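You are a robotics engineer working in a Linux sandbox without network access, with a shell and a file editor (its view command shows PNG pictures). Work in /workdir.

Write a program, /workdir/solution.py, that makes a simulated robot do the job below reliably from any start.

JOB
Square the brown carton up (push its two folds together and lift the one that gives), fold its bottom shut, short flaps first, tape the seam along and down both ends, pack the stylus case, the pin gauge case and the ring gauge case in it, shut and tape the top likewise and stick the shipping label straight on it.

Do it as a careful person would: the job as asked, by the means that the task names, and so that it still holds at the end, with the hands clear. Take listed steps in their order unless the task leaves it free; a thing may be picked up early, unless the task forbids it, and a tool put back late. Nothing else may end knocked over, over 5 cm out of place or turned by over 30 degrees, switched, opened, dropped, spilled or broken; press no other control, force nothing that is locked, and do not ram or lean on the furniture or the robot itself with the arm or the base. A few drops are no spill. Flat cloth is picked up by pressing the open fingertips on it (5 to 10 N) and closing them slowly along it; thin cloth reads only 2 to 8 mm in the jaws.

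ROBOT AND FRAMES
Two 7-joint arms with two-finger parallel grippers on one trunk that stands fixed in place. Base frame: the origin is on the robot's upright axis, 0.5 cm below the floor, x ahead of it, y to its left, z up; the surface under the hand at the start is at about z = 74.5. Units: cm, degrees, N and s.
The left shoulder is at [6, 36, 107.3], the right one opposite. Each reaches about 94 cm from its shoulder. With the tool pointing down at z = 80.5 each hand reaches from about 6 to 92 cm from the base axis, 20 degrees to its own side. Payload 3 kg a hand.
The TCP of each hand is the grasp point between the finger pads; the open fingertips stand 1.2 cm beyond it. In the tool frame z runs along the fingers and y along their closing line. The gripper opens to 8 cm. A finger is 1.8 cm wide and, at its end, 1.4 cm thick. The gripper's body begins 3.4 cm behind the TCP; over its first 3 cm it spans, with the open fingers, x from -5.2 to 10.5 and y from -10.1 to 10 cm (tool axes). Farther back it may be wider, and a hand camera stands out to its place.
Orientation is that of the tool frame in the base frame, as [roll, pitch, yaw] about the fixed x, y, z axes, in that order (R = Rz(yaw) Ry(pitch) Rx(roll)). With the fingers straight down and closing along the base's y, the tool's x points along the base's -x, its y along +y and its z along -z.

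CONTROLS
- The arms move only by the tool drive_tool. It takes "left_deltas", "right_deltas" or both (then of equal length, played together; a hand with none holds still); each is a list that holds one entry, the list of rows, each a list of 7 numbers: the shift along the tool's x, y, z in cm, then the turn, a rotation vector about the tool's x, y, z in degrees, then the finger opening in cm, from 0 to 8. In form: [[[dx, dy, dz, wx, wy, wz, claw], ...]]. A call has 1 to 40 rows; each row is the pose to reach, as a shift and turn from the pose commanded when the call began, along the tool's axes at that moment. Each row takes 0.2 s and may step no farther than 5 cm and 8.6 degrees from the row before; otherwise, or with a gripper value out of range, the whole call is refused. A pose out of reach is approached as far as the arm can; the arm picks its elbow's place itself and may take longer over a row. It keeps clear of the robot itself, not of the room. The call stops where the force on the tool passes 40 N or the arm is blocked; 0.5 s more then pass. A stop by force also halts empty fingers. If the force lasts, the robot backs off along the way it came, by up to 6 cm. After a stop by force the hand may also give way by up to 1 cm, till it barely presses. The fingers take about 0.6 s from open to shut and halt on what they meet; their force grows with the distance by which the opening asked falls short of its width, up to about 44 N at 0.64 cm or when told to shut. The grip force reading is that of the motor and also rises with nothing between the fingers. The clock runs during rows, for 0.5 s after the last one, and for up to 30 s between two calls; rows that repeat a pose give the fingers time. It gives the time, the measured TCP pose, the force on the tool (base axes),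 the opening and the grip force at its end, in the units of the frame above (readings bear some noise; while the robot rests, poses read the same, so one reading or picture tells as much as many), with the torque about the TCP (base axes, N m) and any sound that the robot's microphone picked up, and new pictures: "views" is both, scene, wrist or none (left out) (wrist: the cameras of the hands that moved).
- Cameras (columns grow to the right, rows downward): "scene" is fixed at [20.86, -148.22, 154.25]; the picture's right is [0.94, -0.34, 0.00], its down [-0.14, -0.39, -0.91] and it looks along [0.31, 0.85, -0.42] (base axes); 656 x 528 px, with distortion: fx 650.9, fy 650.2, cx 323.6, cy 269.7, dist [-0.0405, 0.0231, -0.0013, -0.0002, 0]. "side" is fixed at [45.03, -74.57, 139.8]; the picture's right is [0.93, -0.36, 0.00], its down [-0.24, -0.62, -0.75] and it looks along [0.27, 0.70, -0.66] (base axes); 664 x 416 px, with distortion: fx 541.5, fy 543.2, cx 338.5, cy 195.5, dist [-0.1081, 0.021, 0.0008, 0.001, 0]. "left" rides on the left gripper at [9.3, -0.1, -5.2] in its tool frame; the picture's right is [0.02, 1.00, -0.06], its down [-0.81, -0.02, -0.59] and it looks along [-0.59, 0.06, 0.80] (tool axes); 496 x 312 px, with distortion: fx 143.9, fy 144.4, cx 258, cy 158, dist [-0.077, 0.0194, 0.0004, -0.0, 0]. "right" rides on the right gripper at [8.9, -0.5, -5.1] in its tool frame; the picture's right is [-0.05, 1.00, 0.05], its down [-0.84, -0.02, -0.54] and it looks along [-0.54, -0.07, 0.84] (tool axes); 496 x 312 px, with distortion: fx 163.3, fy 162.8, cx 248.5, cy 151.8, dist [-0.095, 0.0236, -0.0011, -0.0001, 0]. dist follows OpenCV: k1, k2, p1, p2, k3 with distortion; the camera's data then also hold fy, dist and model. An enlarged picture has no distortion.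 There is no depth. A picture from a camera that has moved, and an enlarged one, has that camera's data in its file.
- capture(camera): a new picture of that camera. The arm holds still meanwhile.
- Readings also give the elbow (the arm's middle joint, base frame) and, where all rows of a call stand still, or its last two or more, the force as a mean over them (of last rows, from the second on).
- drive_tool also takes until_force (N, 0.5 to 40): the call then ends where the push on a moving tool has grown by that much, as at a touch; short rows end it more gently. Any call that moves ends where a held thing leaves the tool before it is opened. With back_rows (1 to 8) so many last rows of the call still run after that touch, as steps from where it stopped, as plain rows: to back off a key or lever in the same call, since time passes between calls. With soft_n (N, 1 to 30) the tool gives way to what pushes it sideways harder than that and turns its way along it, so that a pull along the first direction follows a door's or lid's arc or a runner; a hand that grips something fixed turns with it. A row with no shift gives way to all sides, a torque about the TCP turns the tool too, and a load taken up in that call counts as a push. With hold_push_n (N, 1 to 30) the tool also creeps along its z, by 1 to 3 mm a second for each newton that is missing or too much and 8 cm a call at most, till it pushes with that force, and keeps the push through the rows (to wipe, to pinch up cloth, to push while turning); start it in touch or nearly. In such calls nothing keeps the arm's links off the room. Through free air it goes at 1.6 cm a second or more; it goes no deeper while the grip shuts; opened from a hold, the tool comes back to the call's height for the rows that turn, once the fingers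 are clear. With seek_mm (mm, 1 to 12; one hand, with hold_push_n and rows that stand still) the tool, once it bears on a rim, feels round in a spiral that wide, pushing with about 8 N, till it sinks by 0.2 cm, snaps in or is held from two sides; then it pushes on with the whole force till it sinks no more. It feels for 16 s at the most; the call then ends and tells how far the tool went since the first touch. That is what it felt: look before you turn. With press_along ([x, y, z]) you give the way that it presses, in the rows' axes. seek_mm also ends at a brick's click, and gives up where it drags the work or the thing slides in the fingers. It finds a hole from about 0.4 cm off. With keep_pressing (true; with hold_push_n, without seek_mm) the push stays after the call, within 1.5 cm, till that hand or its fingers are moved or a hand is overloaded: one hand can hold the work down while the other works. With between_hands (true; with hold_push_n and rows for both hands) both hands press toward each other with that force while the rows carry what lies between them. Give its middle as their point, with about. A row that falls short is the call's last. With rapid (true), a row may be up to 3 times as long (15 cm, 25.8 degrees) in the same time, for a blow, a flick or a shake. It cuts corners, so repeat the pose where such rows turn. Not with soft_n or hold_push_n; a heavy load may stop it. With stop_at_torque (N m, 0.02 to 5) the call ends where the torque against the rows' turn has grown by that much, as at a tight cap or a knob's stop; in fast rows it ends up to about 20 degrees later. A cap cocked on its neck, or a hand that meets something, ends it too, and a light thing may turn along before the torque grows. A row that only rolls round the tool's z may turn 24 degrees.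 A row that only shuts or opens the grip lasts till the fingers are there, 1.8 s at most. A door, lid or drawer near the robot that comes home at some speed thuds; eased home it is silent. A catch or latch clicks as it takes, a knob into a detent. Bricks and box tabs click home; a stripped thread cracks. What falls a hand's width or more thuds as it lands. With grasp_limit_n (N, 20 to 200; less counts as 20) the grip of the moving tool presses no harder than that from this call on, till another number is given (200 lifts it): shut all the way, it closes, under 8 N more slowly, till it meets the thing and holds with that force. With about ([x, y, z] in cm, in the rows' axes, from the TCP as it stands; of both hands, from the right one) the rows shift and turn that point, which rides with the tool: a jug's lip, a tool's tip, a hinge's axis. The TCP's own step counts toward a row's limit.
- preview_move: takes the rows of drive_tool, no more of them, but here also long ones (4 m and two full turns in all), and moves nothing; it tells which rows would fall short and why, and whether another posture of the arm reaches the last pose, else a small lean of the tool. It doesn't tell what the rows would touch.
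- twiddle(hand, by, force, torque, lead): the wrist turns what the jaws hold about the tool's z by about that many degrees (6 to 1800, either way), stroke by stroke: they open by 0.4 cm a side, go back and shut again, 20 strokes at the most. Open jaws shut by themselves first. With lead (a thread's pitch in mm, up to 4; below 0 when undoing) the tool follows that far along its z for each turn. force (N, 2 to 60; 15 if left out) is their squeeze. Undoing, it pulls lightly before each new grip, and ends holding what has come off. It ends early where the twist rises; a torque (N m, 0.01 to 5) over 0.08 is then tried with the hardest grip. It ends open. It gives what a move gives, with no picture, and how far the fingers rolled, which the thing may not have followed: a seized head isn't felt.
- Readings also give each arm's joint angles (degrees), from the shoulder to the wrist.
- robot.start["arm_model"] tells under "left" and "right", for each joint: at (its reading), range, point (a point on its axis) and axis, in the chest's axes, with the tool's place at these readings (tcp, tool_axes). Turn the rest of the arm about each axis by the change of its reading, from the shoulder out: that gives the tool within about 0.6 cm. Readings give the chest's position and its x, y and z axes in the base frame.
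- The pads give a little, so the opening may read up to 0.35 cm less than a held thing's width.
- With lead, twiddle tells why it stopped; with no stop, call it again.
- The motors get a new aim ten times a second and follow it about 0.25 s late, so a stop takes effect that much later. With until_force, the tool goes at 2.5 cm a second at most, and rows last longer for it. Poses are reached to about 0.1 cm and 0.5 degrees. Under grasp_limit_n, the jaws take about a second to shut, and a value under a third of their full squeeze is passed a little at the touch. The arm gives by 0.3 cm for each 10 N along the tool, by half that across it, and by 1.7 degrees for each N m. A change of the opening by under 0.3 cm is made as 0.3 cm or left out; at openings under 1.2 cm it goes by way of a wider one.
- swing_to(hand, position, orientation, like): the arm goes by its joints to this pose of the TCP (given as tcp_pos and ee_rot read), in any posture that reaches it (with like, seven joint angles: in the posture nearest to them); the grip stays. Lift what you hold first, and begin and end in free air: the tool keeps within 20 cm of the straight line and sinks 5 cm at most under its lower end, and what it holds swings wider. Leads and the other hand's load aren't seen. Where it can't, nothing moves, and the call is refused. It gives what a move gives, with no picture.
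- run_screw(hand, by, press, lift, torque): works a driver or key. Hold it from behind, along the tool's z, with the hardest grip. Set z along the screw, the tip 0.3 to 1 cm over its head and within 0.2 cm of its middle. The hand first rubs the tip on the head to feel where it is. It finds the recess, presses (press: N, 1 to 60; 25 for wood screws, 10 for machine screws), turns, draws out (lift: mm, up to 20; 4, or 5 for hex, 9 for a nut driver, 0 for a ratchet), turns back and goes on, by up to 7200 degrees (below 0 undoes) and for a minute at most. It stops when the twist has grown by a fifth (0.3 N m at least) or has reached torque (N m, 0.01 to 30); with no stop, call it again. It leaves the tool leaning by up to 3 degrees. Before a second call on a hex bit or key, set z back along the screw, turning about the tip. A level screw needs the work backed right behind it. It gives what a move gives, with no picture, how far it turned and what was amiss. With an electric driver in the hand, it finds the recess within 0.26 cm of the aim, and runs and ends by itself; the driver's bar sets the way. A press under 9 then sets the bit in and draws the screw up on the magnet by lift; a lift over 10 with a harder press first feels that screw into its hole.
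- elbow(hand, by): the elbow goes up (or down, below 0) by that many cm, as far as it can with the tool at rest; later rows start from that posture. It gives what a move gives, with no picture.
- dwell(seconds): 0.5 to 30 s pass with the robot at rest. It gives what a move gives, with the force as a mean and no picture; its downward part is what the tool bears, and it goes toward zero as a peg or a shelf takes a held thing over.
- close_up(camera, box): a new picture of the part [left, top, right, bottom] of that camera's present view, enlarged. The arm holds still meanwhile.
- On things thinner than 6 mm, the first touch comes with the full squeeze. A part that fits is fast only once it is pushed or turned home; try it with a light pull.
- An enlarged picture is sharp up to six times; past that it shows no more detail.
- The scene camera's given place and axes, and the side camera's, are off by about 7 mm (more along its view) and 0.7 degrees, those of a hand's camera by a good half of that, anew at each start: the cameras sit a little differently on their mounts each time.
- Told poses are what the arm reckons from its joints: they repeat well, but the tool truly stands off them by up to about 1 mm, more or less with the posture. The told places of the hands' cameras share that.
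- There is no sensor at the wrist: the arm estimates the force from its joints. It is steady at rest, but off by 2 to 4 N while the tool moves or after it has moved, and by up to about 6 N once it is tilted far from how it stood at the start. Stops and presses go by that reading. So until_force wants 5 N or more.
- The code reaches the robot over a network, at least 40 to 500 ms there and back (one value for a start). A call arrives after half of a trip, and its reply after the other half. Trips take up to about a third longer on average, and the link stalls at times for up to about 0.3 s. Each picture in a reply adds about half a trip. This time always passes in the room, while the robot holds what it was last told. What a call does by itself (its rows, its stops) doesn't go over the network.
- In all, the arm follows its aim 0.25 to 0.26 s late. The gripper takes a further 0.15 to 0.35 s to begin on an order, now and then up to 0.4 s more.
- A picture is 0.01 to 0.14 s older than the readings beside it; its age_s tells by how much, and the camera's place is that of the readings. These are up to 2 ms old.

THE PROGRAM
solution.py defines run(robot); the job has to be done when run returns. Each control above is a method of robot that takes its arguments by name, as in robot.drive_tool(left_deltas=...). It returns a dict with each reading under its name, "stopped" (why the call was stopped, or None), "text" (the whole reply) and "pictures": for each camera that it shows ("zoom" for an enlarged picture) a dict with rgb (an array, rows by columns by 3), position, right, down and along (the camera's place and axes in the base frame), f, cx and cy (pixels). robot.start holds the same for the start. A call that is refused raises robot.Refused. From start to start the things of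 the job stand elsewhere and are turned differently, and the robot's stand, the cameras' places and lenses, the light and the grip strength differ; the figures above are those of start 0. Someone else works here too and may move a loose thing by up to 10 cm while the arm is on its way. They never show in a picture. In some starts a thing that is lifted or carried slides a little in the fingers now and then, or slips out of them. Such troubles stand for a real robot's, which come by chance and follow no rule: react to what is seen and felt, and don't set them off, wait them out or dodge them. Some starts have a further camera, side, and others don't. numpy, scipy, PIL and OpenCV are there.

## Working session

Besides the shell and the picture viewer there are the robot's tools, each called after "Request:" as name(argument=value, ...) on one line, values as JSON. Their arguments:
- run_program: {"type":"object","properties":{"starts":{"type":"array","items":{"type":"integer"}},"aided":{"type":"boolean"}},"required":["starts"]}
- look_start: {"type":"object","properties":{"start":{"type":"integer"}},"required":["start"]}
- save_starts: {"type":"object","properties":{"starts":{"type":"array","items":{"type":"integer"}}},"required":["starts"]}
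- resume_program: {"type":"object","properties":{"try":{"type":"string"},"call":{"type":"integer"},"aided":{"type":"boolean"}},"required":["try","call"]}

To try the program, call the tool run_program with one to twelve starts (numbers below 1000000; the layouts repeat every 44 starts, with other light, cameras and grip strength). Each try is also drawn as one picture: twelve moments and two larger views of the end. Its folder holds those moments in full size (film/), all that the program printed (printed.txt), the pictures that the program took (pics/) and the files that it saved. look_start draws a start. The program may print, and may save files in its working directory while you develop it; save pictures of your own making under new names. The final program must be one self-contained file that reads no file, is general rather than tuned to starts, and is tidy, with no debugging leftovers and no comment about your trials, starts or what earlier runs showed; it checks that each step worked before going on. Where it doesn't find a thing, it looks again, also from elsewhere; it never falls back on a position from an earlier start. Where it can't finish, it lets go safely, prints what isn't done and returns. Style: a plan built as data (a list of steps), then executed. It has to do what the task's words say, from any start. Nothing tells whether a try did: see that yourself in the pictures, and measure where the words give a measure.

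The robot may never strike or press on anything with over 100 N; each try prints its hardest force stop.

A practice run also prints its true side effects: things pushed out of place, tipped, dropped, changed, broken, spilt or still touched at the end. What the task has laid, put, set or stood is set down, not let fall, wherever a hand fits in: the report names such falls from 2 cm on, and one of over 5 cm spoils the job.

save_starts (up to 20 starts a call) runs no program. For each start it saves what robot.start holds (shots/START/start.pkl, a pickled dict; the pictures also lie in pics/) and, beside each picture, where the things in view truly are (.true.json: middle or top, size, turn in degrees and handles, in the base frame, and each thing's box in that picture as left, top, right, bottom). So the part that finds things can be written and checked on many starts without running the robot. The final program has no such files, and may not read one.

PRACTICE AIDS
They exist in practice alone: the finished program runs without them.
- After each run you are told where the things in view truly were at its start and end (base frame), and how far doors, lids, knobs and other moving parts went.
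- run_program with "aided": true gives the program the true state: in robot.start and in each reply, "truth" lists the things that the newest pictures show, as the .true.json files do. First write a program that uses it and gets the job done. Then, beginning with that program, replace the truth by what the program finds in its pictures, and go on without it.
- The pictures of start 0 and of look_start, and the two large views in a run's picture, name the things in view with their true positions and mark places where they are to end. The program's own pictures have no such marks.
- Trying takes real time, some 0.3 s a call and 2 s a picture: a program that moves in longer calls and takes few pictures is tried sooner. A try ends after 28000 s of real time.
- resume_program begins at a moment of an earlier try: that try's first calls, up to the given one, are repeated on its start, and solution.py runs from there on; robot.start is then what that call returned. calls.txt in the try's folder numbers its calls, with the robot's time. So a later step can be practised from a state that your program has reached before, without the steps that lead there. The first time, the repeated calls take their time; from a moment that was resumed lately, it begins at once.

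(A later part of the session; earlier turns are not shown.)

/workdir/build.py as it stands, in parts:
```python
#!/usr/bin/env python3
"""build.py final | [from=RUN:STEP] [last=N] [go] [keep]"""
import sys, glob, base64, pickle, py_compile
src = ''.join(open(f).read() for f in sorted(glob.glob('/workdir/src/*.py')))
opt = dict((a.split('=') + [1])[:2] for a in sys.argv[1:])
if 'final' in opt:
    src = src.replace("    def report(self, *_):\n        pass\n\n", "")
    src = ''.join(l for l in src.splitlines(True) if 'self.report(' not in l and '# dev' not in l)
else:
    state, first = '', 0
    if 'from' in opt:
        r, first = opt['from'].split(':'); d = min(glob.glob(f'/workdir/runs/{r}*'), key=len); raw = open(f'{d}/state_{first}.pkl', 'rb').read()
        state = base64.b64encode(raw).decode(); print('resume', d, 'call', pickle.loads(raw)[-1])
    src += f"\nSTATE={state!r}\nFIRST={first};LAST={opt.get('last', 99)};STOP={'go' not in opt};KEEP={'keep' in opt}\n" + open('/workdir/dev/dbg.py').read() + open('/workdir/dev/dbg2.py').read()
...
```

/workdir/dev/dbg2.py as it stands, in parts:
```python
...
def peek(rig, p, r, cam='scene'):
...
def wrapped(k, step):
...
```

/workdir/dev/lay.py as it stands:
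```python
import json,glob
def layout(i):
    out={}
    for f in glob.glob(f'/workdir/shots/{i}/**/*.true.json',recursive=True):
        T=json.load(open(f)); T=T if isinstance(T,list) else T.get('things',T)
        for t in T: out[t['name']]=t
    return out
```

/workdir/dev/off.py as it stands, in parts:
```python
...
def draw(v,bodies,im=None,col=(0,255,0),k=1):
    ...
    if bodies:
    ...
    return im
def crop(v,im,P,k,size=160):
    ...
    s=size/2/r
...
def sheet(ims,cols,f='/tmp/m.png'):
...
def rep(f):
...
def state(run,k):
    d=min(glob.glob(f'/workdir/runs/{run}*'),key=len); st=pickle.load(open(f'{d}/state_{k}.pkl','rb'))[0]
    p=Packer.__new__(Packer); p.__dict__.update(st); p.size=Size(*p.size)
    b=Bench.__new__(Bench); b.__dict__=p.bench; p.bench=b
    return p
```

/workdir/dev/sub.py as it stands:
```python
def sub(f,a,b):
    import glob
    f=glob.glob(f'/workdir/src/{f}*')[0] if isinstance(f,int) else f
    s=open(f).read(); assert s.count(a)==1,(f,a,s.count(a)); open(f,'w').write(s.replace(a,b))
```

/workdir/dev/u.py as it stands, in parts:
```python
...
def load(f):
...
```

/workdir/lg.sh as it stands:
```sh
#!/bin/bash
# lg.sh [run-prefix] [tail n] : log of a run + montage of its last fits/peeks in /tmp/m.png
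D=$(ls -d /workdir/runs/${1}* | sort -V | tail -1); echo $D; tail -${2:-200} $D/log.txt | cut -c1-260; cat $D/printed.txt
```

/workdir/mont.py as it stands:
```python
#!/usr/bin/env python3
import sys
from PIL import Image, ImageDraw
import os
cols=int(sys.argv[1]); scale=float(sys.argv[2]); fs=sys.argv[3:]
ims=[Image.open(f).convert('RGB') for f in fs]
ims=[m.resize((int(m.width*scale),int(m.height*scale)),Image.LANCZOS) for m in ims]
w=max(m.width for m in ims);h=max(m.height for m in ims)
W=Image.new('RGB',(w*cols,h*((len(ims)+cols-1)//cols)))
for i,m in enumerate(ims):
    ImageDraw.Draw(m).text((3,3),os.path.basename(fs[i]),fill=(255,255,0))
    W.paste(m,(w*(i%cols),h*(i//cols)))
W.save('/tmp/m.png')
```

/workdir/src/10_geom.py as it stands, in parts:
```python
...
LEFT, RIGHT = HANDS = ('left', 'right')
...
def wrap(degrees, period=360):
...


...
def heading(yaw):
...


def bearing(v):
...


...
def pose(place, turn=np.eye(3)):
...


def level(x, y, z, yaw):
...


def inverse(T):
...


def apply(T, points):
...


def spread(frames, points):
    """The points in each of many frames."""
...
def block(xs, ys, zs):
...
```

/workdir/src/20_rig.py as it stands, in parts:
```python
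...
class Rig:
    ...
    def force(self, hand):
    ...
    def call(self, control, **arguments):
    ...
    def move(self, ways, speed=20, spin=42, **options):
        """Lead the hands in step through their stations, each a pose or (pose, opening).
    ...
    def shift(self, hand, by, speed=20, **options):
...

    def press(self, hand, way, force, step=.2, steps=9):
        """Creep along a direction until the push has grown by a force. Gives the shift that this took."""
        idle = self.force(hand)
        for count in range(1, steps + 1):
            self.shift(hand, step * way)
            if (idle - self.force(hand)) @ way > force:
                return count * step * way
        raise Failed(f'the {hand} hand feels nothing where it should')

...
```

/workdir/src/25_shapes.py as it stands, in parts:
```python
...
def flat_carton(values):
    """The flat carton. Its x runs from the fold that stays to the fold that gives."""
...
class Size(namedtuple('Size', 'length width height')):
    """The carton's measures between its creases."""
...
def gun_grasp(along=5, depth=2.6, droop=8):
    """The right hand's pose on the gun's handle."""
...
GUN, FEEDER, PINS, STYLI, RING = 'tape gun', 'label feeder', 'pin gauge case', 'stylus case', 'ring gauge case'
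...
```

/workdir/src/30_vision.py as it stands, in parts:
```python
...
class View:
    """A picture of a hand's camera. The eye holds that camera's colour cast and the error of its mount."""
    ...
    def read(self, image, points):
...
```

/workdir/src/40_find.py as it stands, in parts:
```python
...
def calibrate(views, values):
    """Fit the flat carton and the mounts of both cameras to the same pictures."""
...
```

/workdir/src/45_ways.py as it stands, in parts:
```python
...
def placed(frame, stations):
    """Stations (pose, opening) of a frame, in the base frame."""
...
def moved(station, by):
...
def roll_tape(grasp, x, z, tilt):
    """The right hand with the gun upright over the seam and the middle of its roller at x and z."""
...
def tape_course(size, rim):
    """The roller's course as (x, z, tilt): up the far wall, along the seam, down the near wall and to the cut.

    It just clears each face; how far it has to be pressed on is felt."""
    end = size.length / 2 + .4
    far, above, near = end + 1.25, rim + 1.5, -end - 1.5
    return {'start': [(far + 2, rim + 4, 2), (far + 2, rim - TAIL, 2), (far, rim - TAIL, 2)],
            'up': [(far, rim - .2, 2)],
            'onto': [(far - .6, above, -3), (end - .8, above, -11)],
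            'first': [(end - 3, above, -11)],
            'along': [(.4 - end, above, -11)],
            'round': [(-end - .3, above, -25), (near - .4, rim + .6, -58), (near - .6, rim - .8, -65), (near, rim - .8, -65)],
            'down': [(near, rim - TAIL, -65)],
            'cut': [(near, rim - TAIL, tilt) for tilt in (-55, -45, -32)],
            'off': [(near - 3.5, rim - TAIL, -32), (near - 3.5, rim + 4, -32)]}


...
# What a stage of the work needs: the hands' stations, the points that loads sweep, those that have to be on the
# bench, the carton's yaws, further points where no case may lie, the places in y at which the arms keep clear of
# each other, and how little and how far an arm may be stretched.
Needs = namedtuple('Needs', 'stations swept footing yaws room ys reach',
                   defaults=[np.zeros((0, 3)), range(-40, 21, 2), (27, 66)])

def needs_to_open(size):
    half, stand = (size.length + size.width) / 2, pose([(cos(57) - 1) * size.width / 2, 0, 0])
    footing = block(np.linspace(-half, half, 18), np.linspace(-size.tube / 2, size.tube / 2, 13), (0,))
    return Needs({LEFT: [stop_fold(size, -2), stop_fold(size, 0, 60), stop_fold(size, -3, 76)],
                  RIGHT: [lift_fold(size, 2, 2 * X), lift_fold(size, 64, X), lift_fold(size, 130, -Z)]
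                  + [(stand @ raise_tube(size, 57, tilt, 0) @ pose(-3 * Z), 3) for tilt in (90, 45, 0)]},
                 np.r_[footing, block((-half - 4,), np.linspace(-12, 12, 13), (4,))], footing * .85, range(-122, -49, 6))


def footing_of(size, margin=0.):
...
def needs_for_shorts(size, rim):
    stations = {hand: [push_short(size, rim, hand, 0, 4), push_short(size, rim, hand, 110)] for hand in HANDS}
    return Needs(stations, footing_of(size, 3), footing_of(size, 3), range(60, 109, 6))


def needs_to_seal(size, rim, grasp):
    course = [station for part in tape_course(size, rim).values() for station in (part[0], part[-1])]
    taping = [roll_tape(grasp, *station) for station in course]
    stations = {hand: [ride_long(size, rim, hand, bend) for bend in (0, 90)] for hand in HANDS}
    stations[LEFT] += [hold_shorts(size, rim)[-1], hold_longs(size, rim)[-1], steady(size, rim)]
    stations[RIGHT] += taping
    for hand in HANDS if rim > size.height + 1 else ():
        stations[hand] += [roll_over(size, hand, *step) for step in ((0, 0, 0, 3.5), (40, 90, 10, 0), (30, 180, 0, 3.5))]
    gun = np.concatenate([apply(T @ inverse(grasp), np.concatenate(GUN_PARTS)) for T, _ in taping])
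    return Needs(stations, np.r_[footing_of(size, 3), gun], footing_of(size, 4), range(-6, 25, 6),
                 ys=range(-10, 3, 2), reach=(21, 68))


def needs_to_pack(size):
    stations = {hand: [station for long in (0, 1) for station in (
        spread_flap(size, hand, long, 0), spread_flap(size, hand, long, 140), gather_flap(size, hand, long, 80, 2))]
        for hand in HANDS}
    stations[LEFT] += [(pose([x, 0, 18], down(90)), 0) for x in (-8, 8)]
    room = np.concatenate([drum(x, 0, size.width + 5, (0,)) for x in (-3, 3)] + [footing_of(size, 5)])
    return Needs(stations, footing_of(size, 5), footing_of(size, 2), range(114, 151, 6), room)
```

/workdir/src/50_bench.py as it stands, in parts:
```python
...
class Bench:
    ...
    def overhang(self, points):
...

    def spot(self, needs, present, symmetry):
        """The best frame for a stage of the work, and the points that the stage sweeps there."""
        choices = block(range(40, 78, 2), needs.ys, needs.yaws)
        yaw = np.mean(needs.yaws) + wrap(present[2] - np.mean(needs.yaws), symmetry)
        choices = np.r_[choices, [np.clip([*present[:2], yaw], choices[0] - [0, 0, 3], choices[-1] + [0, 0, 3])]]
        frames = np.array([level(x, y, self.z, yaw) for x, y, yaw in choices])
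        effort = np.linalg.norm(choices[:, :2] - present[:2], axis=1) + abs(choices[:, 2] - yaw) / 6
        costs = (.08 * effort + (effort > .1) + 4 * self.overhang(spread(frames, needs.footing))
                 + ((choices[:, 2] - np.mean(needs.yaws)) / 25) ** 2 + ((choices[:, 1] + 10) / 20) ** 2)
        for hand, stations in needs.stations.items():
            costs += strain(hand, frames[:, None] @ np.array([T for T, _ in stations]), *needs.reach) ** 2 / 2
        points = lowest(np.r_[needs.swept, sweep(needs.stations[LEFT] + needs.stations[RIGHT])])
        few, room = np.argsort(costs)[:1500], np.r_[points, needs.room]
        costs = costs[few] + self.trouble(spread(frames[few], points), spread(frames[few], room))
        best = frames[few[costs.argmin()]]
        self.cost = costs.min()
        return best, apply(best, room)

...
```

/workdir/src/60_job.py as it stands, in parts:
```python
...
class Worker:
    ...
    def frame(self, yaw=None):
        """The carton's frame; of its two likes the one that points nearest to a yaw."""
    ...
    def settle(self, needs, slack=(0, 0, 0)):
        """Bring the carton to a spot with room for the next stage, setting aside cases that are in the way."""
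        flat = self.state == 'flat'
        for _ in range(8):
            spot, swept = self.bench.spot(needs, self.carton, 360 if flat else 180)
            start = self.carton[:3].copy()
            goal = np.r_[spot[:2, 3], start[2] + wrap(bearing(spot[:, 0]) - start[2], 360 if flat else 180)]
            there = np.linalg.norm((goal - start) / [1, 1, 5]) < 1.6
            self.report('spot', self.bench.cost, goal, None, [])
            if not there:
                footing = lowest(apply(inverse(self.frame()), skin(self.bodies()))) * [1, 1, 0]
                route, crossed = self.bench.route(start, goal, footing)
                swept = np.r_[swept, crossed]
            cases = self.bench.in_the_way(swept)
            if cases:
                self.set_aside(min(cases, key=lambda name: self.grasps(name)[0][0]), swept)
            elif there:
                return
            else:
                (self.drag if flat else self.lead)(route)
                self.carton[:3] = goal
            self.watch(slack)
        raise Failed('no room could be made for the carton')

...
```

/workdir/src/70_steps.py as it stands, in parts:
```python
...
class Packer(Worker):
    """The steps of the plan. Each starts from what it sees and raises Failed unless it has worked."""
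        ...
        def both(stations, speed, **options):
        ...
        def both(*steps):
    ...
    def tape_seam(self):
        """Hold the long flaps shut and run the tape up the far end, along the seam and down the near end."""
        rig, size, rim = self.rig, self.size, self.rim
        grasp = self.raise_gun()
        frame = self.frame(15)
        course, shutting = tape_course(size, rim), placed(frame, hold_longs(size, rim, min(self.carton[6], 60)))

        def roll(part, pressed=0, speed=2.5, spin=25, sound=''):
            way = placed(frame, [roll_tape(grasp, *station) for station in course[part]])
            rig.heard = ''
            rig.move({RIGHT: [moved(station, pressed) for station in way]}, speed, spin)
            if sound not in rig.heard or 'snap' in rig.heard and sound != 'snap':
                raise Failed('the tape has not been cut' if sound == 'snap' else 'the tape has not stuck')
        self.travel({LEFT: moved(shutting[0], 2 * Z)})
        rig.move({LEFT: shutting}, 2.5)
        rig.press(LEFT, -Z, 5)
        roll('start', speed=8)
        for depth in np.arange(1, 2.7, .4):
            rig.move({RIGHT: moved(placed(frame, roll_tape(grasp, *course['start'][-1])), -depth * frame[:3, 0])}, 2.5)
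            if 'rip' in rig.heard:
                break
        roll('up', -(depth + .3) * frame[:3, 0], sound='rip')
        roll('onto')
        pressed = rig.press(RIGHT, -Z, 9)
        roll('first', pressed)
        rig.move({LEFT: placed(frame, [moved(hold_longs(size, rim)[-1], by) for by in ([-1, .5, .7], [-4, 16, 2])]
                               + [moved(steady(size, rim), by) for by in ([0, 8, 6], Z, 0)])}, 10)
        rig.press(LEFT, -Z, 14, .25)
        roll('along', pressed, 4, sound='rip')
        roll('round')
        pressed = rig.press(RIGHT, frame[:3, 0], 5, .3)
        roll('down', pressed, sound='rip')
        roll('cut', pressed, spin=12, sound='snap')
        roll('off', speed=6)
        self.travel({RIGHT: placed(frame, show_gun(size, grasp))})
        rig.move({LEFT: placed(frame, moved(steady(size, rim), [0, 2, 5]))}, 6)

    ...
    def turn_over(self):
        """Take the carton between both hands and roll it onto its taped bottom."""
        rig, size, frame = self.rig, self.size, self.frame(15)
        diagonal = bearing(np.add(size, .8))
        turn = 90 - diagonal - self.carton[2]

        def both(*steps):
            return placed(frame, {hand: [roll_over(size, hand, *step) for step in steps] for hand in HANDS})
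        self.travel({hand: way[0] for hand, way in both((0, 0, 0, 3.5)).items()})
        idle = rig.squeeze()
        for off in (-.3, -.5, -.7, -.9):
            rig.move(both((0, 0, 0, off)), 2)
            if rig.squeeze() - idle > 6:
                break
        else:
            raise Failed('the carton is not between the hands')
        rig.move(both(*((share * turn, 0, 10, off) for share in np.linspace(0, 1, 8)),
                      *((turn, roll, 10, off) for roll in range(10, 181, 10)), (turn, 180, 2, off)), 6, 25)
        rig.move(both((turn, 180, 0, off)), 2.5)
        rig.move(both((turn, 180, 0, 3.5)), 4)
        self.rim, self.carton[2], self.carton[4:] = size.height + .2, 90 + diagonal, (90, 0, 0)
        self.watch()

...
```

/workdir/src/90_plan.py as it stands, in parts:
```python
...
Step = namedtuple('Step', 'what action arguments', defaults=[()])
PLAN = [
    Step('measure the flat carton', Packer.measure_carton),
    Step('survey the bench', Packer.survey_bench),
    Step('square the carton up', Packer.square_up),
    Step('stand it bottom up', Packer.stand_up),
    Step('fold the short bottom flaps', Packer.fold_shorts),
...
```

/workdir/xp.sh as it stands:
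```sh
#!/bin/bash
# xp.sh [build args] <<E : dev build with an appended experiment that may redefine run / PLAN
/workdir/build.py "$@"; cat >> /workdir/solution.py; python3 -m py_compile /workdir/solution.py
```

```bash
cd /workdir && python3 - <<'E'
exec(open('dev/sub.py').read())
sub(45,"""# bench, the carton's yaws, further points where no case may lie, the places in y at which the arms keep clear of
# each other, and how little and how far an arm may be stretched.
Needs = namedtuple('Needs', 'stations swept footing yaws room ys reach',
                   defaults=[np.zeros((0, 3)), range(-40, 21, 2), (27, 66)])""",
"""# bench, the spots (x, y, yaw) to choose from, further points where no case may lie, and how little and how far an
# arm may be stretched.
Needs = namedtuple('Needs', 'stations swept footing spots room reach', defaults=[np.zeros((0, 3)), (27, 66)])


def spots_at(first_yaw, last_yaw):
    return block(range(40, 78, 2), range(-40, 21, 2), range(first_yaw, last_yaw + 1, 6))""")
sub(45,"range(-122, -49, 6)","spots_at(-122, -50)")
sub(45,"range(60, 109, 6)","spots_at(60, 108)")
sub(45,"range(114, 151, 6)","spots_at(114, 150)")
sub(45,"""    return Needs(stations, np.r_[footing_of(size, 3), gun], footing_of(size, 4), range(-6, 25, 6),
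                 ys=range(-10, 3, 2), reach=(21, 68))""","""    spots = spots_at(-6, 18)
    arms_pass = (spots[:, 1] >= np.maximum(spots[:, 2] - 22, -16)) & (spots[:, 1] <= 2)
    return Needs(stations, np.r_[footing_of(size, 3), gun], footing_of(size, 4), spots[arms_pass], reach=(21, 68))""")
s=open('src/50_bench.py').read()
a=s.index("    def spot("); b=s.index("        for hand, stations in needs")
s=s[:a]+'''    def spot(self, needs, present, symmetry):
        """The best (x, y, yaw) for a stage of the work, and the points that the stage sweeps there."""
        spots = needs.spots.copy()
        frames = np.array([level(x, y, self.z, yaw) for x, y, yaw in spots])
        costs = (((spots[:, 2] - spots[:, 2].mean()) / 25) ** 2 + ((spots[:, 1] + 10) / 20) ** 2
                 + 4 * self.overhang(spread(frames, needs.footing)))
        spots[:, 2] = present[2] + wrap(spots[:, 2] - present[2], symmetry)
        effort = np.linalg.norm((spots - present) / [1, 1, 5], axis=1)
        spots[effort < 1.6] = present
        costs += .08 * effort + (effort >= 1.6)
'''+s[b:]
s=s.replace('''        best = frames[few[costs.argmin()]]
        self.cost = costs.min()
        return best, apply(best, room)''','''        x, y, yaw = best = spots[few[costs.argmin()]]
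        self.cost = costs.min()  # dev
        return best, apply(level(x, y, self.z, yaw), room)''')
open('src/50_bench.py','w').write(s)
sub(60,'''            spot, swept = self.bench.spot(needs, self.carton, 360 if flat else 180)
            start = self.carton[:3].copy()
            goal = np.r_[spot[:2, 3], start[2] + wrap(bearing(spot[:, 0]) - start[2], 360 if flat else 180)]
            there = np.linalg.norm((goal - start) / [1, 1, 5]) < 1.6
''','''            start = self.carton[:3].copy()
            goal, swept = self.bench.spot(needs, start, 360 if flat else 180)
            there = np.allclose(goal, start)
''')
sub(70,'''        rig.press(LEFT, -Z, 5)
''','''        rig.call('elbow', hand=LEFT, by=12)
        rig.press(LEFT, -Z, 5)
''')
E
cat > /tmp/a.py <<'E'
exec(open('/workdir/dev/off.py').read())
from lay import layout
p=state('096_start2',5); b=p.bench
for n in list(b.things):
    if n!=FEEDER: del b.things[n]
b.leaflet=[]
for i in (0,6,21,25,26,34,35,39):
    l=layout(i)['shipping label']; f=heading(l['yaw']+90); c=np.array(l['centre'])+2.4*f
    b.things[FEEDER]=np.array([c[0],c[1],l['yaw'],b.z,1])
    s=f'{i} {c[:2].round()}'
    for size in (Size(17.5,13,9),Size(21,15,10)):
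        for rim,pres in ((size.flap+size.height,(60,-15,90)),(size.height+.2,(55,-10,90))):
            T,_=b.spot(needs_to_seal(size,rim,gun_grasp()),np.array(pres,float),180)
            s+=' | %.0f,%.0f,%.0f c%.1f'%(*T[:2],wrap(T[2],180),b.cost)
    print(s)
E
python3 /tmp/a.py
./xp.sh from=098_start23:6 last=9 <<'E'
_ret = Packer.return_gun
def ret(self):
    _ret(self); peek(self.rig, apply(self.frame(), [0,0,self.rim-3]), 10)
PLAN[1] = wrapped(7, Step('ret', ret))
E
```

```text
0 [79. 18.] | 46,0,-6 c3.5 | 58,-10,12 c2.4 | 42,2,-6 c3.9 | 60,-10,12 c2.4
6 [80. 12.] | 46,0,-6 c3.5 | 58,-10,12 c2.4 | 44,2,-6 c3.8 | 62,-12,6 c2.5
21 [79.  5.] | 46,0,-6 c3.5 | 62,-16,-6 c3.0 | 46,2,-6 c3.7 | 52,-2,-6 c2.8
25 [79.  5.] | 48,0,-6 c3.4 | 60,-16,6 c2.6 | 46,0,-6 c3.6 | 52,0,-6 c3.0
26 [80.  3.] | 56,-4,18 c2.9 | 62,-16,-6 c3.0 | 54,2,0 c3.4 | 52,-2,-6 c2.8
34 [73. 17.] | 40,2,-6 c5.5 | 58,-10,12 c2.4 | 40,2,0 c8.2 | 60,-10,12 c2.4
35 [84.  2.] | 58,-4,12 c2.7 | 60,-12,6 c2.4 | 52,0,-6 c3.3 | 56,-4,18 c2.7
39 [83. -6.] | 58,-10,12 c2.8 | 54,-2,18 c2.8 | 52,0,-6 c3.3 | 56,-4,-6 c2.7
resume /workdir/runs/098_start23 call 146
```

Request:
resume_program(try="098_start23", call=146, aided=true)

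```text
start 23: the program ran to its end; ended at 444 s after 63 calls; force stops 0; side effects: parcel back bottom is still touched; parcel gun is still touched; picture: runs/104_start23/film.png
truly, at the start (base frame, cm): stylus case middle [70.0, -4.7, 75.6], turned -153.0 degrees; brown carton inside top [59.4, -21.0, 81.3], turned -130.0 degrees; pin gauge case middle [55.8, 17.5, 75.8], turned 160.0 degrees; ring gauge case middle [59.0, 4.0, 75.9], turned -70.0 degrees; shipping label middle [82.3, 19.3, 81.8], turned -59.0 degrees; brown carton back bottom flap middle [47.8, -28.6, 75.3], turned to 0.0 degrees (shut 90.0, open 0.0); brown carton right bottom flap middle [45.8, -31.7, 74.7], turned to -0.0 degrees (shut 90.0, open 0.0); brown carton back wall middle [54.2, -33.9, 75.3], turned to 178.0 degrees (shut 90.0, open 0.0); brown carton right wall middle [51.8, -36.7, 74.7], turned to 2.0 degrees (shut 90.0, open 0.0); brown carton front bottom flap middle [56.3, -18.4, 74.5], turned to 0.0 degrees (shut 90.0, open 0.0); brown carton right top flap middle [57.9, -41.8, 74.7], turned to -0.0 degrees (shut 90.0, open 0.0); brown carton back top flap middle [60.5, -39.2, 75.3], turned to 0.0 degrees (shut 90.0, open 0.0); brown carton left bottom flap middle [59.0, -15.8, 75.1], turned to 0.0 degrees (shut 90.0, open 0.0); brown carton left wall middle [65.0, -20.9, 75.1], turned to 2.0 degrees (shut 90.0, open 0.0); brown carton front top flap middle [69.0, -29.0, 74.5], turned to 0.0 degrees (shut 90.0, open 0.0); brown carton left top flap middle [71.1, -25.9, 75.1], turned to 0.0 degrees (shut 90.0, open 0.0)
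truly, at the end (base frame, cm): brown carton middle [49.7, -19.6, 85.9], turned 23.0 degrees; stylus case middle [47.9, 34.1, 75.6], turned 177.0 degrees; brown carton inside top [47.0, -13.3, 90.2], turned 23.0 degrees; pin gauge case middle [55.8, 17.5, 75.8], turned 160.0 degrees; ring gauge case middle [37.9, 22.1, 75.9], turned -100.0 degrees; shipping label middle [82.3, 19.3, 81.8], turned -59.0 degrees; brown carton right bottom flap middle [53.6, -10.4, 90.4], turned to 90.0 degrees (shut 90.0, open 0.0); red tape gun middle [37.6, -17.5, 101.7], turned 20.0 degrees; brown carton right wall middle [56.8, -9.1, 85.9], turned to 89.2 degrees (shut 90.0, open 0.0); brown carton back bottom flap middle [45.8, -10.0, 90.8], turned to 90.3 degrees (shut 90.0, open 0.0); brown carton back wall middle [44.5, -6.9, 85.9], turned to 90.8 degrees (shut 90.0, open 0.0); brown carton left bottom flap middle [40.6, -16.0, 90.4], turned to 90.0 degrees (shut 90.0, open 0.0); brown carton front bottom flap middle [48.4, -16.4, 90.8], turned to 90.0 degrees (shut 90.0, open 0.0); brown carton right top flap middle [56.8, -9.2, 78.0], turned to -0.0 degrees (shut 90.0, open 0.0); brown carton left wall middle [37.5, -17.3, 85.9], turned to 89.2 degrees (shut 90.0, open 0.0); brown carton back top flap middle [44.5, -6.9, 77.6], turned to 0.5 degrees (shut 90.0, open 0.0)
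truly, parts that move: brown carton back bottom flap turns from 90 (shut) to 0 (open) degrees: 0 at the start, 0 to 90.4 on the way, 90.3 at the end; brown carton right bottom flap turns from 90 (shut) to 0 (open) degrees: -0 at the start, -0 to 90 on the way, 90 at the end; brown carton back wall turns from 90 (shut) to 0 (open) degrees: 178 at the start, 90.7 to 178 on the way, 90.8 at the end; brown carton right wall turns from 90 (shut) to 0 (open) degrees: 2 at the start, 2 to 89.3 on the way, 89.2 at the end; brown carton front bottom flap turns from 90 (shut) to 0 (open) degrees: 0 at the start, 0 to 90.3 on the way, 90 at the end; brown carton right top flap turns from 90 (shut) to 0 (open) degrees: -0 at the start, -0 to -0 on the way, -0 at the end; brown carton back top flap turns from 90 (shut) to 0 (open) degrees: 0 at the start, 0 to 0.5 on the way, 0.5 at the end; brown carton left bottom flap turns from 90 (shut) to 0 (open) degrees: 0 at the start, 0 to 90 on the way, 90 at the end
```

```bash
cd /workdir && ./lg.sh 1 90 | sed -n '/grasp/,$p' | sed 's/ el=\[[^]]*\]//; s/ lb=8. rb=8.//; s/ t=[0-9.]*//' | cut -c1-150
```

```text
   grasp 0.71 5.14 2.45 8.77 
#170 l:[ 48.2 -13.1 99.1] e=0.11 F=[ 1 -2 1] g=8.0 bb=50 fb=41 @56.5,-9.8,90.2,17 
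#171 l:[ 48.4 -13.4 92.8] e=0.40 F=[ 1 -2 12] g=4.0 bb=83 fb=81 @56.5,-10,90.2,18 
#172 l:[ 48.4 -13.4 92.5] e=0.40 F=[ 0 -1 10] g=4.0 bb=87 fb=85 
#174 l:[ 48.4 -13.4 92.4] e=0.51 F=[ 2 -1 9] g=4.0 bb=88 fb=87 
#175 l:[ 48.4 -13.4 92.2] e=0.53 F=[ 2 -2 11] g=4.0  
#176 l:[ 48.4 -13.4 92.2] e=0.68 F=[ 2 -2 14] g=4.0  
#177 r:[ 71.5 -3.6 104.3] e=0.25 F=[ 4 -4 -4] g=2.2  
#178 r:[ 70.8 -3.9 104.4] e=0.27 F=[ 8 -2 -3] g=2.2  heard: rip
#179 r:[ 70.4 -4.1 109.2] e=0.17 F=[ 8 -2 -4] g=2.2  heard: rip, rip
#180 r:[ 65.7 -5.9 111.3] e=0.21 F=[ 5 -4 -4] g=2.2  
#181 r:[ 65.7 -5.9 111.1] e=0.21 F=[ 4 -4 -4] g=2.2  
#182 r:[ 65.7 -5.9 110.9] e=0.27 F=[ 5 -5 -3] g=2.2  
#183 r:[ 65.8 -5.8 110.8] e=0.28 F=[ 4 -6 2] g=2.2  heard: rip
#184 r:[ 65.8 -5.9 110.8] e=0.38 F=[ 5 -5 4] g=2.2  
#185 r:[ 65.9 -5.9 110.5] e=0.26 F=[ 9 -3 3] g=2.2  
#186 r:[ 65.9 -5.8 110.2] e=0.25 F=[ 8 -3 2] g=2.2  
#187 r:[ 65.9 -5.9 110.2] e=0.32 F=[ 9 -2 5] g=2.2  
#188 r:[ 65.8 -5.9 110.2] e=0.52 F=[ 8 -2 8] g=2.2  
#189 r:[ 63.8 -6.7 109.9] e=0.32 F=[ 9 -2 2] g=2.4  
#190 l:[55.2 -3.9 92.7] e=0.07 F=[-1 2 -0] g=7.0  @47,-13.3,90.2,23 
#191 l:[55.2 -3.9 92.5] e=0.10 F=[-1 1 1] g=7.0  
#192 l:[55.2 -3.9 92.3] e=0.13 F=[-0 -0 3] g=7.0  
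#193 l:[55.3 -3.9 92.3] e=0.31 F=[-0 -0 8] g=7.0  
#194 l:[55.3 -3.9 92.2] e=0.52 F=[-1 -0 12] g=7.0  
#195 l:[55.2 -3.9 92.2] e=0.71 F=[-2 -1 19] g=7.0  
#196 r:[ 46.3 -13.5 110.2] e=0.58 F=[ 7 -4 8] g=2.8  heard: rip, rip
#197 r:[ 30.7 -19.7 103.1] e=0.23 F=[ 4 -4 6] g=2.2  heard: rip, rip, rip
#198 r:[ 30.4 -19.8 101.5] e=0.27 F=[ 4 -3 3] g=2.3  heard: rip
#199 r:[ 30.7 -19.7 101.5] e=0.26 F=[ 4 -5 2] g=2.3  
#200 r:[ 31 -19.6 101.5] e=0.29 F=[ 3 -5 2] g=2.3  
#201 r:[ 31.3 -19.5 101.5] e=0.27 F=[ 3 -6 3] g=2.3  
#202 r:[ 31.6 -19.4 101.5] e=0.25 F=[ 2 -4 3] g=2.3  
#203 r:[ 31.9 -19.2 101.5] e=0.25 F=[ 3 -5 3] g=2.3  heard: rip
#204 r:[ 32.1 -19.1 101.5] e=0.27 F=[ 3 -6 4] g=2.3  
#205 r:[ 32.4 -19 101.5] e=0.24 F=[ 4 -4 3] g=2.3  
#206 r:[ 32.7 -18.9 101.5] e=0.29 F=[ 5 -4 2] g=2.3  
#207 r:[ 33 -18.8 101.5] e=0.26 F=[ 4 -6 3] g=2.3  
!! Failed('the right hand feels nothing where it should') ['tape_seam:1671', 'press:251']
```

```bash
cd /workdir && python3 - <<'E'
exec(open('dev/sub.py').read())
sub(45,"(end - .8, above, -11)],","(end - 2.2, above, -11)],")
sub(45,"'first': [(end - 3, above, -11)]","'first': [(end - 3.5, above, -11)]")
sub(45,"[(.4 - end, above, -11)]","[(.9 - end, above, -11)]")
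sub(45,"""    arms_pass = (spots[:, 1] >= np.maximum(spots[:, 2] - 22, -16)) & (spots[:, 1] <= 2)""",
"""    x, y, yaw = spots.T
    arms_pass = (x >= 52) & (np.maximum(yaw - 22, -16) <= y) & (y <= 2)""")
E
./xp.sh from=098_start23:6 last=9 <<'E'
_ret = Packer.return_gun
def ret(self):
    _ret(self); peek(self.rig, apply(self.frame(), [0,0,self.rim-3]), 10)
PLAN[1] = wrapped(7, Step('ret', ret))
E
```

```text
resume /workdir/runs/098_start23 call 146
```

Request:
resume_program(try="098_start23", call=146, aided=true)

```text
start 23: the program ran to its end; ended at 507 s after 78 calls; force stops 0; side effects: the hand isn't clear of parcel; picture: runs/105_start23/film.png
truly, at the start (base frame, cm): stylus case middle [70.0, -4.7, 75.6], turned -153.0 degrees; brown carton inside top [59.4, -21.0, 81.3], turned -130.0 degrees; pin gauge case middle [55.8, 17.5, 75.8], turned 160.0 degrees; ring gauge case middle [59.0, 4.0, 75.9], turned -70.0 degrees; shipping label middle [82.3, 19.3, 81.8], turned -59.0 degrees; brown carton back bottom flap middle [47.8, -28.6, 75.3], turned to 0.0 degrees (shut 90.0, open 0.0); brown carton right bottom flap middle [45.8, -31.7, 74.7], turned to -0.0 degrees (shut 90.0, open 0.0); brown carton back wall middle [54.2, -33.9, 75.3], turned to 178.0 degrees (shut 90.0, open 0.0); brown carton right wall middle [51.8, -36.7, 74.7], turned to 2.0 degrees (shut 90.0, open 0.0); brown carton front bottom flap middle [56.3, -18.4, 74.5], turned to 0.0 degrees (shut 90.0, open 0.0); brown carton right top flap middle [57.9, -41.8, 74.7], turned to -0.0 degrees (shut 90.0, open 0.0); brown carton back top flap middle [60.5, -39.2, 75.3], turned to 0.0 degrees (shut 90.0, open 0.0); brown carton left bottom flap middle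 [59.0, -15.8, 75.1], turned to 0.0 degrees (shut 90.0, open 0.0); brown carton left wall middle [65.0, -20.9, 75.1], turned to 2.0 degrees (shut 90.0, open 0.0); brown carton front top flap middle [69.0, -29.0, 74.5], turned to 0.0 degrees (shut 90.0, open 0.0); brown carton left top flap middle [71.1, -25.9, 75.1], turned to 0.0 degrees (shut 90.0, open 0.0)
truly, at the end (base frame, cm): brown carton middle [51.8, -14.2, 79.4], turned 124.0 degrees; stylus case middle [47.9, 34.1, 75.6], turned 177.0 degrees; pin gauge case middle [55.8, 17.5, 75.8], turned 160.0 degrees; ring gauge case middle [37.9, 22.1, 75.9], turned -100.0 degrees; shipping label middle [82.3, 19.3, 81.8], turned -59.0 degrees; brown carton left top flap middle [63.3, -19.0, 87.2], turned to 0.0 degrees (shut 90.0, open 0.0); brown carton left wall middle [63.3, -19.0, 79.4], turned to 89.5 degrees (shut 90.0, open 0.0); brown carton right wall middle [51.5, -1.6, 79.4], turned to 89.5 degrees (shut 90.0, open 0.0); brown carton right top flap middle [51.5, -1.7, 87.2], turned to -0.0 degrees (shut 90.0, open 0.0); brown carton back wall middle [63.0, -6.4, 79.4], turned to 90.5 degrees (shut 90.0, open 0.0); brown carton front top flap middle [51.8, -14.2, 87.6], turned to 0.4 degrees (shut 90.0, open 0.0); brown carton back top flap middle [63.0, -6.4, 87.6], turned to 0.9 degrees (shut 90.0, open 0.0); brown carton right bottom flap middle [53.4, -4.4, 74.9], turned to 89.9 degrees (shut 90.0, open 0.0); brown carton left bottom flap middle [61.4, -16.2, 74.9], turned to 89.9 degrees (shut 90.0, open 0.0); brown carton back bottom flap middle [60.2, -8.3, 74.5], turned to 90.2 degrees (shut 90.0, open 0.0); brown carton front bottom flap middle [54.6, -12.3, 74.5], turned to 90.2 degrees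 (shut 90.0, open 0.0)
truly, parts that move: brown carton back bottom flap turns from 90 (shut) to 0 (open) degrees: 0 at the start, 0 to 90.4 on the way, 90.2 at the end; brown carton right bottom flap turns from 90 (shut) to 0 (open) degrees: -0 at the start, -0 to 90 on the way, 89.9 at the end; brown carton back wall turns from 90 (shut) to 0 (open) degrees: 178 at the start, 90.5 to 178 on the way, 90.5 at the end; brown carton right wall turns from 90 (shut) to 0 (open) degrees: 2 at the start, 2 to 89.5 on the way, 89.5 at the end; brown carton front bottom flap turns from 90 (shut) to 0 (open) degrees: 0 at the start, 0 to 90.3 on the way, 90.2 at the end; brown carton right top flap turns from 90 (shut) to 0 (open) degrees: -0 at the start, -0 to -0 on the way, -0 at the end; brown carton back top flap turns from 90 (shut) to 0 (open) degrees: 0 at the start, 0 to 1 on the way, 0.9 at the end; brown carton left bottom flap turns from 90 (shut) to 0 (open) degrees: 0 at the start, 0 to 90 on the way, 89.9 at the end
```

```bash
cd /workdir && ./lg.sh 1 90 | sed -n '/heard/,/^== 7/p;/!!/p;/^== end/p' | sed 's/ el=\[[^]]*\]//; s/ lb=8. rb=8.//; s/ t=[0-9.]*//' | cut -c1-150; ./mont.py 2 0.9 $(ls runs/105_start23/pics/*zoom.png | tail -1)
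```

```text
#176 r:[ 70.7 -4 104.4] e=0.19 F=[ 8 -4 -4] g=2.2  heard: rip
#177 r:[ 70.5 -4.1 109.2] e=0.14 F=[ 9 -2 -2] g=2.2  heard: rip
#178 r:[ 64.5 -6.4 111.3] e=0.20 F=[ 6 -4 -4] g=2.2  
#179 r:[ 64.5 -6.4 111.1] e=0.20 F=[ 5 -5 -4] g=2.2  
#180 r:[ 64.4 -6.4 111 ] e=0.23 F=[ 5 -4 -3] g=2.2  
#181 r:[ 64.5 -6.4 110.8] e=0.23 F=[ 5 -3 -0] g=2.2  
#182 r:[ 64.4 -6.4 110.8] e=0.37 F=[ 5 -4 5] g=2.2  heard: rip
#183 r:[ 63.2 -6.9 110.8] e=0.40 F=[ 6 -3 2] g=2.2  
#184 l:[55.1 -3.9 92.7] e=0.08 F=[-1 -1 -0] g=7.0  
#185 l:[55.2 -3.9 92.5] e=0.08 F=[-2 -1 -1] g=7.0  
#186 l:[55.2 -3.9 92.3] e=0.11 F=[-2 0 3] g=7.0  
#187 l:[55.2 -3.9 92.3] e=0.33 F=[-2 -0 7] g=7.0  
#188 l:[55.3 -4 92.3] e=0.58 F=[-1 -0 14] g=7.0  
#189 r:[ 46.8 -13.4 110.8] e=0.29 F=[ 6 -4 5] g=2.2  heard: rip, rip, rip, rip
#190 r:[ 30.8 -19.7 103.3] e=0.17 F=[ 4 -4 -2] g=2.2  
#191 r:[ 30.4 -19.8 101.3] e=0.17 F=[ 5 -6 -4] g=2.2  
#192 r:[ 30.7 -19.7 101.4] e=0.19 F=[ 4 -5 -3] g=2.2  
#193 r:[ 30.9 -19.7 101.4] e=0.23 F=[ 4 -5 -3] g=2.2  
#194 r:[ 31.2 -19.6 101.3] e=0.25 F=[ 2 -6 -3] g=2.2  
#195 r:[ 31.4 -19.5 101.4] e=0.30 F=[-0 -6 -3] g=2.2  @56.6,-10,90.2,19 heard: rip
#196 r:[ 31.8 -19.4 101.4] e=0.23 F=[-0 -6 -3] g=2.2  @56.9,-10.1,90.2,20 
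#197 r:[ 32.1 -19.3 101.4] e=0.20 F=[ 0 -7 -4] g=2.2  @57.2,-10.1,90.2,21 
#198 r:[ 32.3 -19.2 101.4] e=0.29 F=[ 0 -6 -4] g=2.2  @57.4,-10.2,90.2,22 
#199 r:[ 32.6 -19 101.3] e=0.25 F=[-1 -6 -4] g=2.3  
#200 r:[ 32.6 -19 97.2] e=0.27 F=[ 0 -6 -2] g=2.3  heard: rip
#201 r:[ 40.4 -16 103.7] e=0.34 F=[-3 -6 0] g=2.3  heard: snap
#202 r:[ 35.1 -18 112.6] e=0.14 F=[ 4 -3 -4] g=2.3  
#203 r:[ 63.9 -19.5 119.4] e=0.19 F=[ 3 -4 -5] g=2.2  
#204 l:[54.5 -2.1 97.6] e=0.12 F=[-1 -0 0] g=7.0  
== 7 ret (call 204)
!! Failed('stopped in row 3 (left hand): the held thing left the tool; the commanded pose is now the measured one') ['turn_over:1706', 'move:206', 'fo
```

View /tmp/m.png

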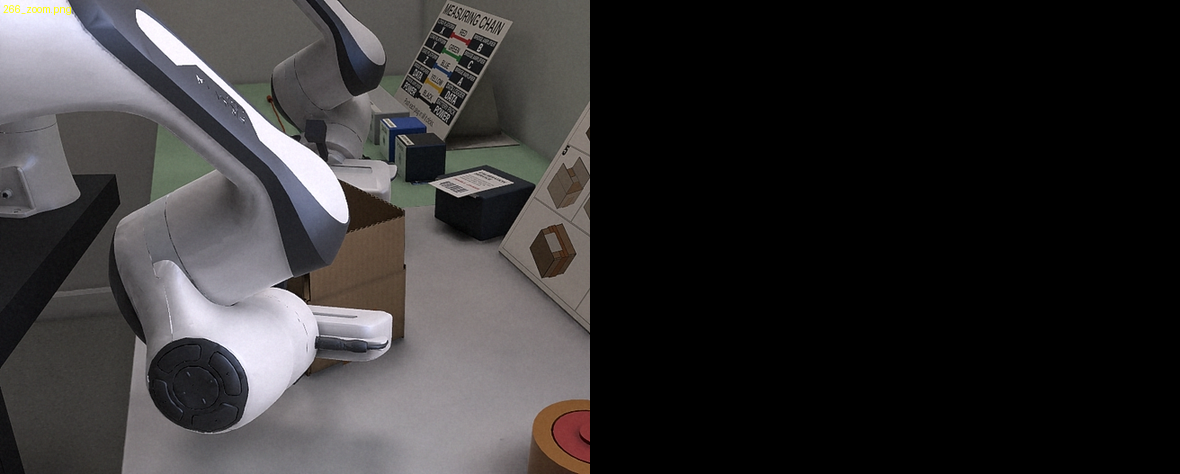

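```bash
cd /workdir && python3 - <<'E'
exec(open('dev/sub.py').read())
sub(20,'''    def press(self, hand, way, force, step=.2, steps=9):
        """Creep along a direction until the push has grown by a force. Gives the shift that this took."""
        idle = self.force(hand)
        for count in range(1, steps + 1):
            self.shift(hand, step * way)
            if (idle - self.force(hand)) @ way > force:
''','''    def press(self, hand, way, force, step=.2, sound=None):
        """Creep along a direction until the push has grown by a force or a sound is heard. Gives the shift."""
        idle, self.heard = self.force(hand), ''
        for count in range(1, 11):
            self.shift(hand, step * way)
            if (idle - self.force(hand)) @ way > force or sound and sound in self.heard:
''')
sub(70,'''        for depth in np.arange(1, 2.7, .4):
            rig.move({RIGHT: moved(placed(frame, roll_tape(grasp, *course['start'][-1])), -depth * frame[:3, 0])}, 2.5)
            if 'rip' in rig.heard:
                break
        roll('up', -(depth + .3) * frame[:3, 0], sound='rip')
''','''        roll('up', rig.press(RIGHT, -seam, 9, .45, 'rip') - .3 * seam, sound='rip')
''')
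sub(70,"        frame = self.frame(15)\n        course,","        frame = self.frame(15)\n        seam = frame[:3, 0]\n        course,")
sub(70,"rig.press(LEFT, -Z, 14, .25)","rig.press(LEFT, -Z, 18, .25)")
sub(70,"rig.press(RIGHT, frame[:3, 0], 5, .3)","rig.press(RIGHT, seam, 9, .35, 'rip') + .25 * seam")
sub(70,'''        rig.move(both((turn, 180, 0, 3.5)), 4)
''','''        rig.move({hand: [(rig.aim[hand], 6)] * 3 + [way[0][0]] for hand, way in both((turn, 180, 0, 3.5)).items()}, 4)
''')
E
./mont.py 2 0.9 $(ls runs/105_start23/pics/*zoom.png | tail -2 | head -1); ls runs/049_*/data.pkl | tr '\n' ' '; sed -n '/^def find_flat_carton/,/^def calibrate/p' src/40_find.py; sed -n '/^class View/,/def without/p;/^def trace/,/^def fit/p' src/30_vision.py
```

```text
runs/049_start15/data.pkl runs/049_start21/data.pkl runs/049_start26/data.pkl runs/049_start3/data.pkl runs/049_start37/data.pkl runs/049_start7/data.pkl def find_flat_carton(views, known=None):
    """The values of the flat carton, with its sizes unless they are known."""
    values = np.array([0, 0, 0, 74.5, 33.5, 24.5, 14.3]) if known is None else known.copy()
    card = ndimage.uniform_filter(overhead(views, 'card', values[3]), 17)
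    values[:2] = AREA[np.unravel_index(card.argmax(), card.shape)][:2]
    _, values = search(flat_carton, values, 'card', views, 9, range(-90, 90, 6), cell=1)
    slack = [3, 3, 10] + ([1.5, 3, 3, 0] if known is None else [0] * 4)
    support, values = fit(flat_carton, values, slack, 'card', views, (3.5, 2.5, 1.6, 1, .6))
    if card.max() < .7 or support < .2:
        raise Failed('the flat carton is not to be seen')
    return values


def read_slots(views, values):
    """The dark slots between the flaps tell the carton's width, and which fold is which."""
    x, y, yaw, z, length, breadth, _ = values
    along = np.arange(-6, 6, .05)
    across = np.r_[np.linspace(1, 5.5, 20) - breadth / 2, breadth / 2 - np.linspace(1, 5.5, 20)]
    points = apply(level(x, y, z + 1, yaw), block(along, across, (0,))).reshape(len(along), -1, 3)
    light = sum(view.read(view.light, points).mean(1) for view in views)
    dip = ndimage.gaussian_filter1d(light, 4) - ndimage.gaussian_filter1d(light, 20)
    slot = along[np.where(abs(abs(along) - 2.7) < 2, dip, 0).argmin()]
    return np.array([x, y, wrap(yaw + 180 * (slot > 0)), z, length, breadth, length / 2 - abs(slot)])


def calibrate(views, values):
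class View:
    """A picture of a hand's camera. The eye holds that camera's colour cast and the error of its mount."""

    def __init__(self, picture, tool, opening, eye):
        self.picture, self.tool, self.eye = picture, tool, eye
        self.mount(eye['mount'])
        logs = np.log(cv2.GaussianBlur(np.float32(picture['rgb']), (0, 0), .8) + 6)
        red, green, blue = np.moveaxis(logs, 2, 0)
        self.warm, self.green, self.light = red - blue, green - (red + blue) / 2, logs.mean(2)
        self.planes = np.moveaxis(np.float32(picture['rgb']), 2, 0) ** GAMMA
        self.clear = np.ones_like(red)
        self.clear = self.without(apply(tool, part) for part in hand_parts(opening)).clear

    def mount(self, error):
        turn = self.tool[:3, :3]
        told = np.column_stack([self.picture[k] for k in ('right', 'down', 'along')])
        self.place = self.picture['position'] + turn @ error[:3]
        self.axes = cv2.Rodrigues(turn @ np.radians(error[3:]))[0] @ told

    def without(self, bodies):
def trace(bodies, view, contrast, span):
    """Look for edges within span of the bodies' outline.

    Gives a function that tells how far other corners leave the outline off those edges, and the number of
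    points that were in sight."""
    a, b, share, normal = outline(bodies, view)
    corners = np.concatenate(bodies)
    points = corners[a] + share * (corners[b] - corners[a])
    depth = np.maximum((points - view.place) @ view.axes[:, 2], 1)
    step = np.maximum(span / 10 / depth, .4 / view.picture['f'])[:, None]
    start = view.flat(points)
    pixels = view.pixels(start[:, None] + (step * np.arange(-15, 16))[..., None] * normal[:, None])
    drop = ndimage.gaussian_filter1d(-sample(contrast, pixels), 1.8, order=1)[:, 4:-4] * 4.5
    crest = (drop[:, 1:-1] >= drop[:, :-2]) & (drop[:, 1:-1] > drop[:, 2:])
    worth = crest * np.tanh(drop[:, 1:-1] / .4) * (1 - .4 * np.linspace(-1, 1, 21) ** 2)
    best = 1 + worth.argmax(1)
    change = sum(ndimage.gaussian_filter1d(sample(plane, pixels), 1.5, order=1) ** 2 for plane in view.planes)
    offset, reach = best - 11., np.maximum(1.5 / view.picture['f'] / step, 2)
    for _ in range(4):
        weight = change * np.exp(-((np.arange(-15, 16) - offset[:, None]) / reach) ** 2 / 2) + 1e-9
        offset = weight @ np.arange(-15, 16) / weight.sum(1)
    sighted = sample(view.clear, pixels).min(1) > .9
    ok = sighted & (worth.max(1) > .25)
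    edge = start + normal * step * offset[:, None]
    a, b, share, normal, depth, edge = (v[ok] for v in (a, b, share, normal, depth, edge))

    def misses(moved):
        return ((view.flat(moved[a] + share * (moved[b] - moved[a])) - edge) * normal).sum(1) * depth
    return misses, sighted.sum()


def fit(shape, start, slack, colour, views, spans=(1.6, 1, .6, .4)):
```

View /tmp/m.png

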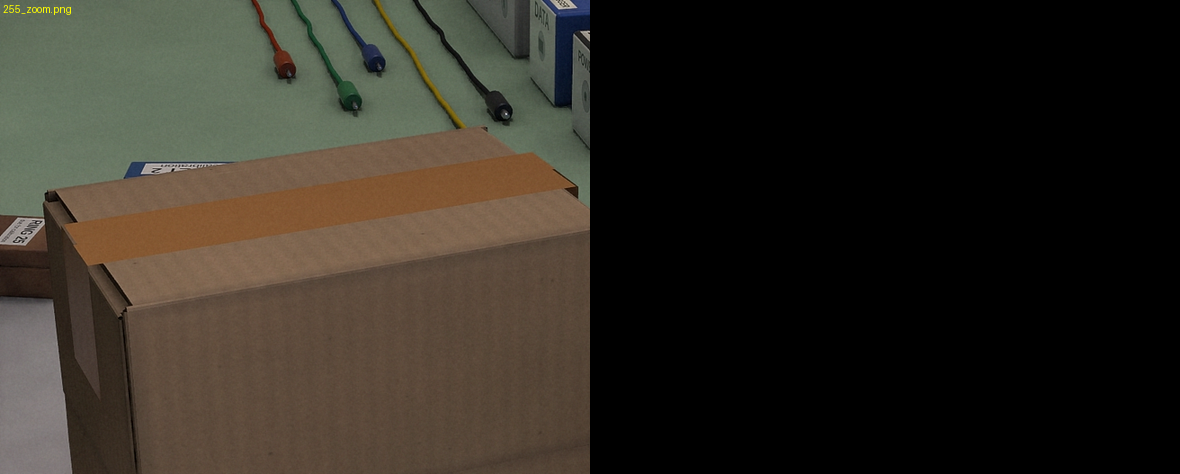

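```bash
cd /workdir && cat > dev/cal.py <<'E'
exec(open('/workdir/dev/off.py').read())
from lay import layout
def cam(p): return pose(p['position'],np.column_stack([p[k] for k in ('right','down','along')]))
def cal_views(run):
    d=min(glob.glob(f'/workdir/runs/{run}*'),key=len); r=rep(sorted(glob.glob(d+'/rep_*_carton.pkl'))[0]); out=[]
    M={h:inverse(cam(v.picture))@v.tool for h,v in zip(HANDS,r['views'])}; eyes={h:dict(v.eye) for h,v in zip(HANDS,r['views'])}
    for f in sorted(glob.glob(d+'/pics/*.png')):
        h=f[:-4].split('_')[-1]
        if h in HANDS and '/000_' not in f and len(out)<12:
            p=u.load(f); out.append(View(p,cam(p)@M[h],8 if 4<=len(out)<8 else 0,eyes[h]))
    return out,r
def true_size(i):
    L=layout(i); c=lambda n:np.array(L['brown carton'+n]['centre'])
    return L['brown carton back wall']['size'],L['brown carton left wall']['size']
E
cat > /tmp/a.py <<'E'
exec(open('/workdir/dev/cal.py').read())
ims=[]
for s in (1,2,7,12,21,23):
    views,r=cal_views(f'098_start{s}'); p=state(f'098_start{s}',1)
    sup,v=calibrate(views[:8],p.carton)
    print(s,true_size(s),'%.2f'%sup,v[4:],views[0].eye['mount'],views[1].eye['mount'])
    if s==23: ims=[crop(w,draw(w,flat_carton(v),k=3),np.concatenate(flat_carton(v)),3,340) for w in views[:8]]
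sheet(ims,4)
E
python3 /tmp/a.py
```

```text
Traceback (most recent call last):
  File "/tmp/a.py", line 4, in <module>
    views,r=cal_views(f'098_start{s}'); p=state(f'098_start{s}',1)
                                          ~~~~~^^^^^^^^^^^^^^^^^^^
  File "<string>", line 39, in state
TypeError: __dict__ must be set to a dictionary, not a 'NoneType'
```

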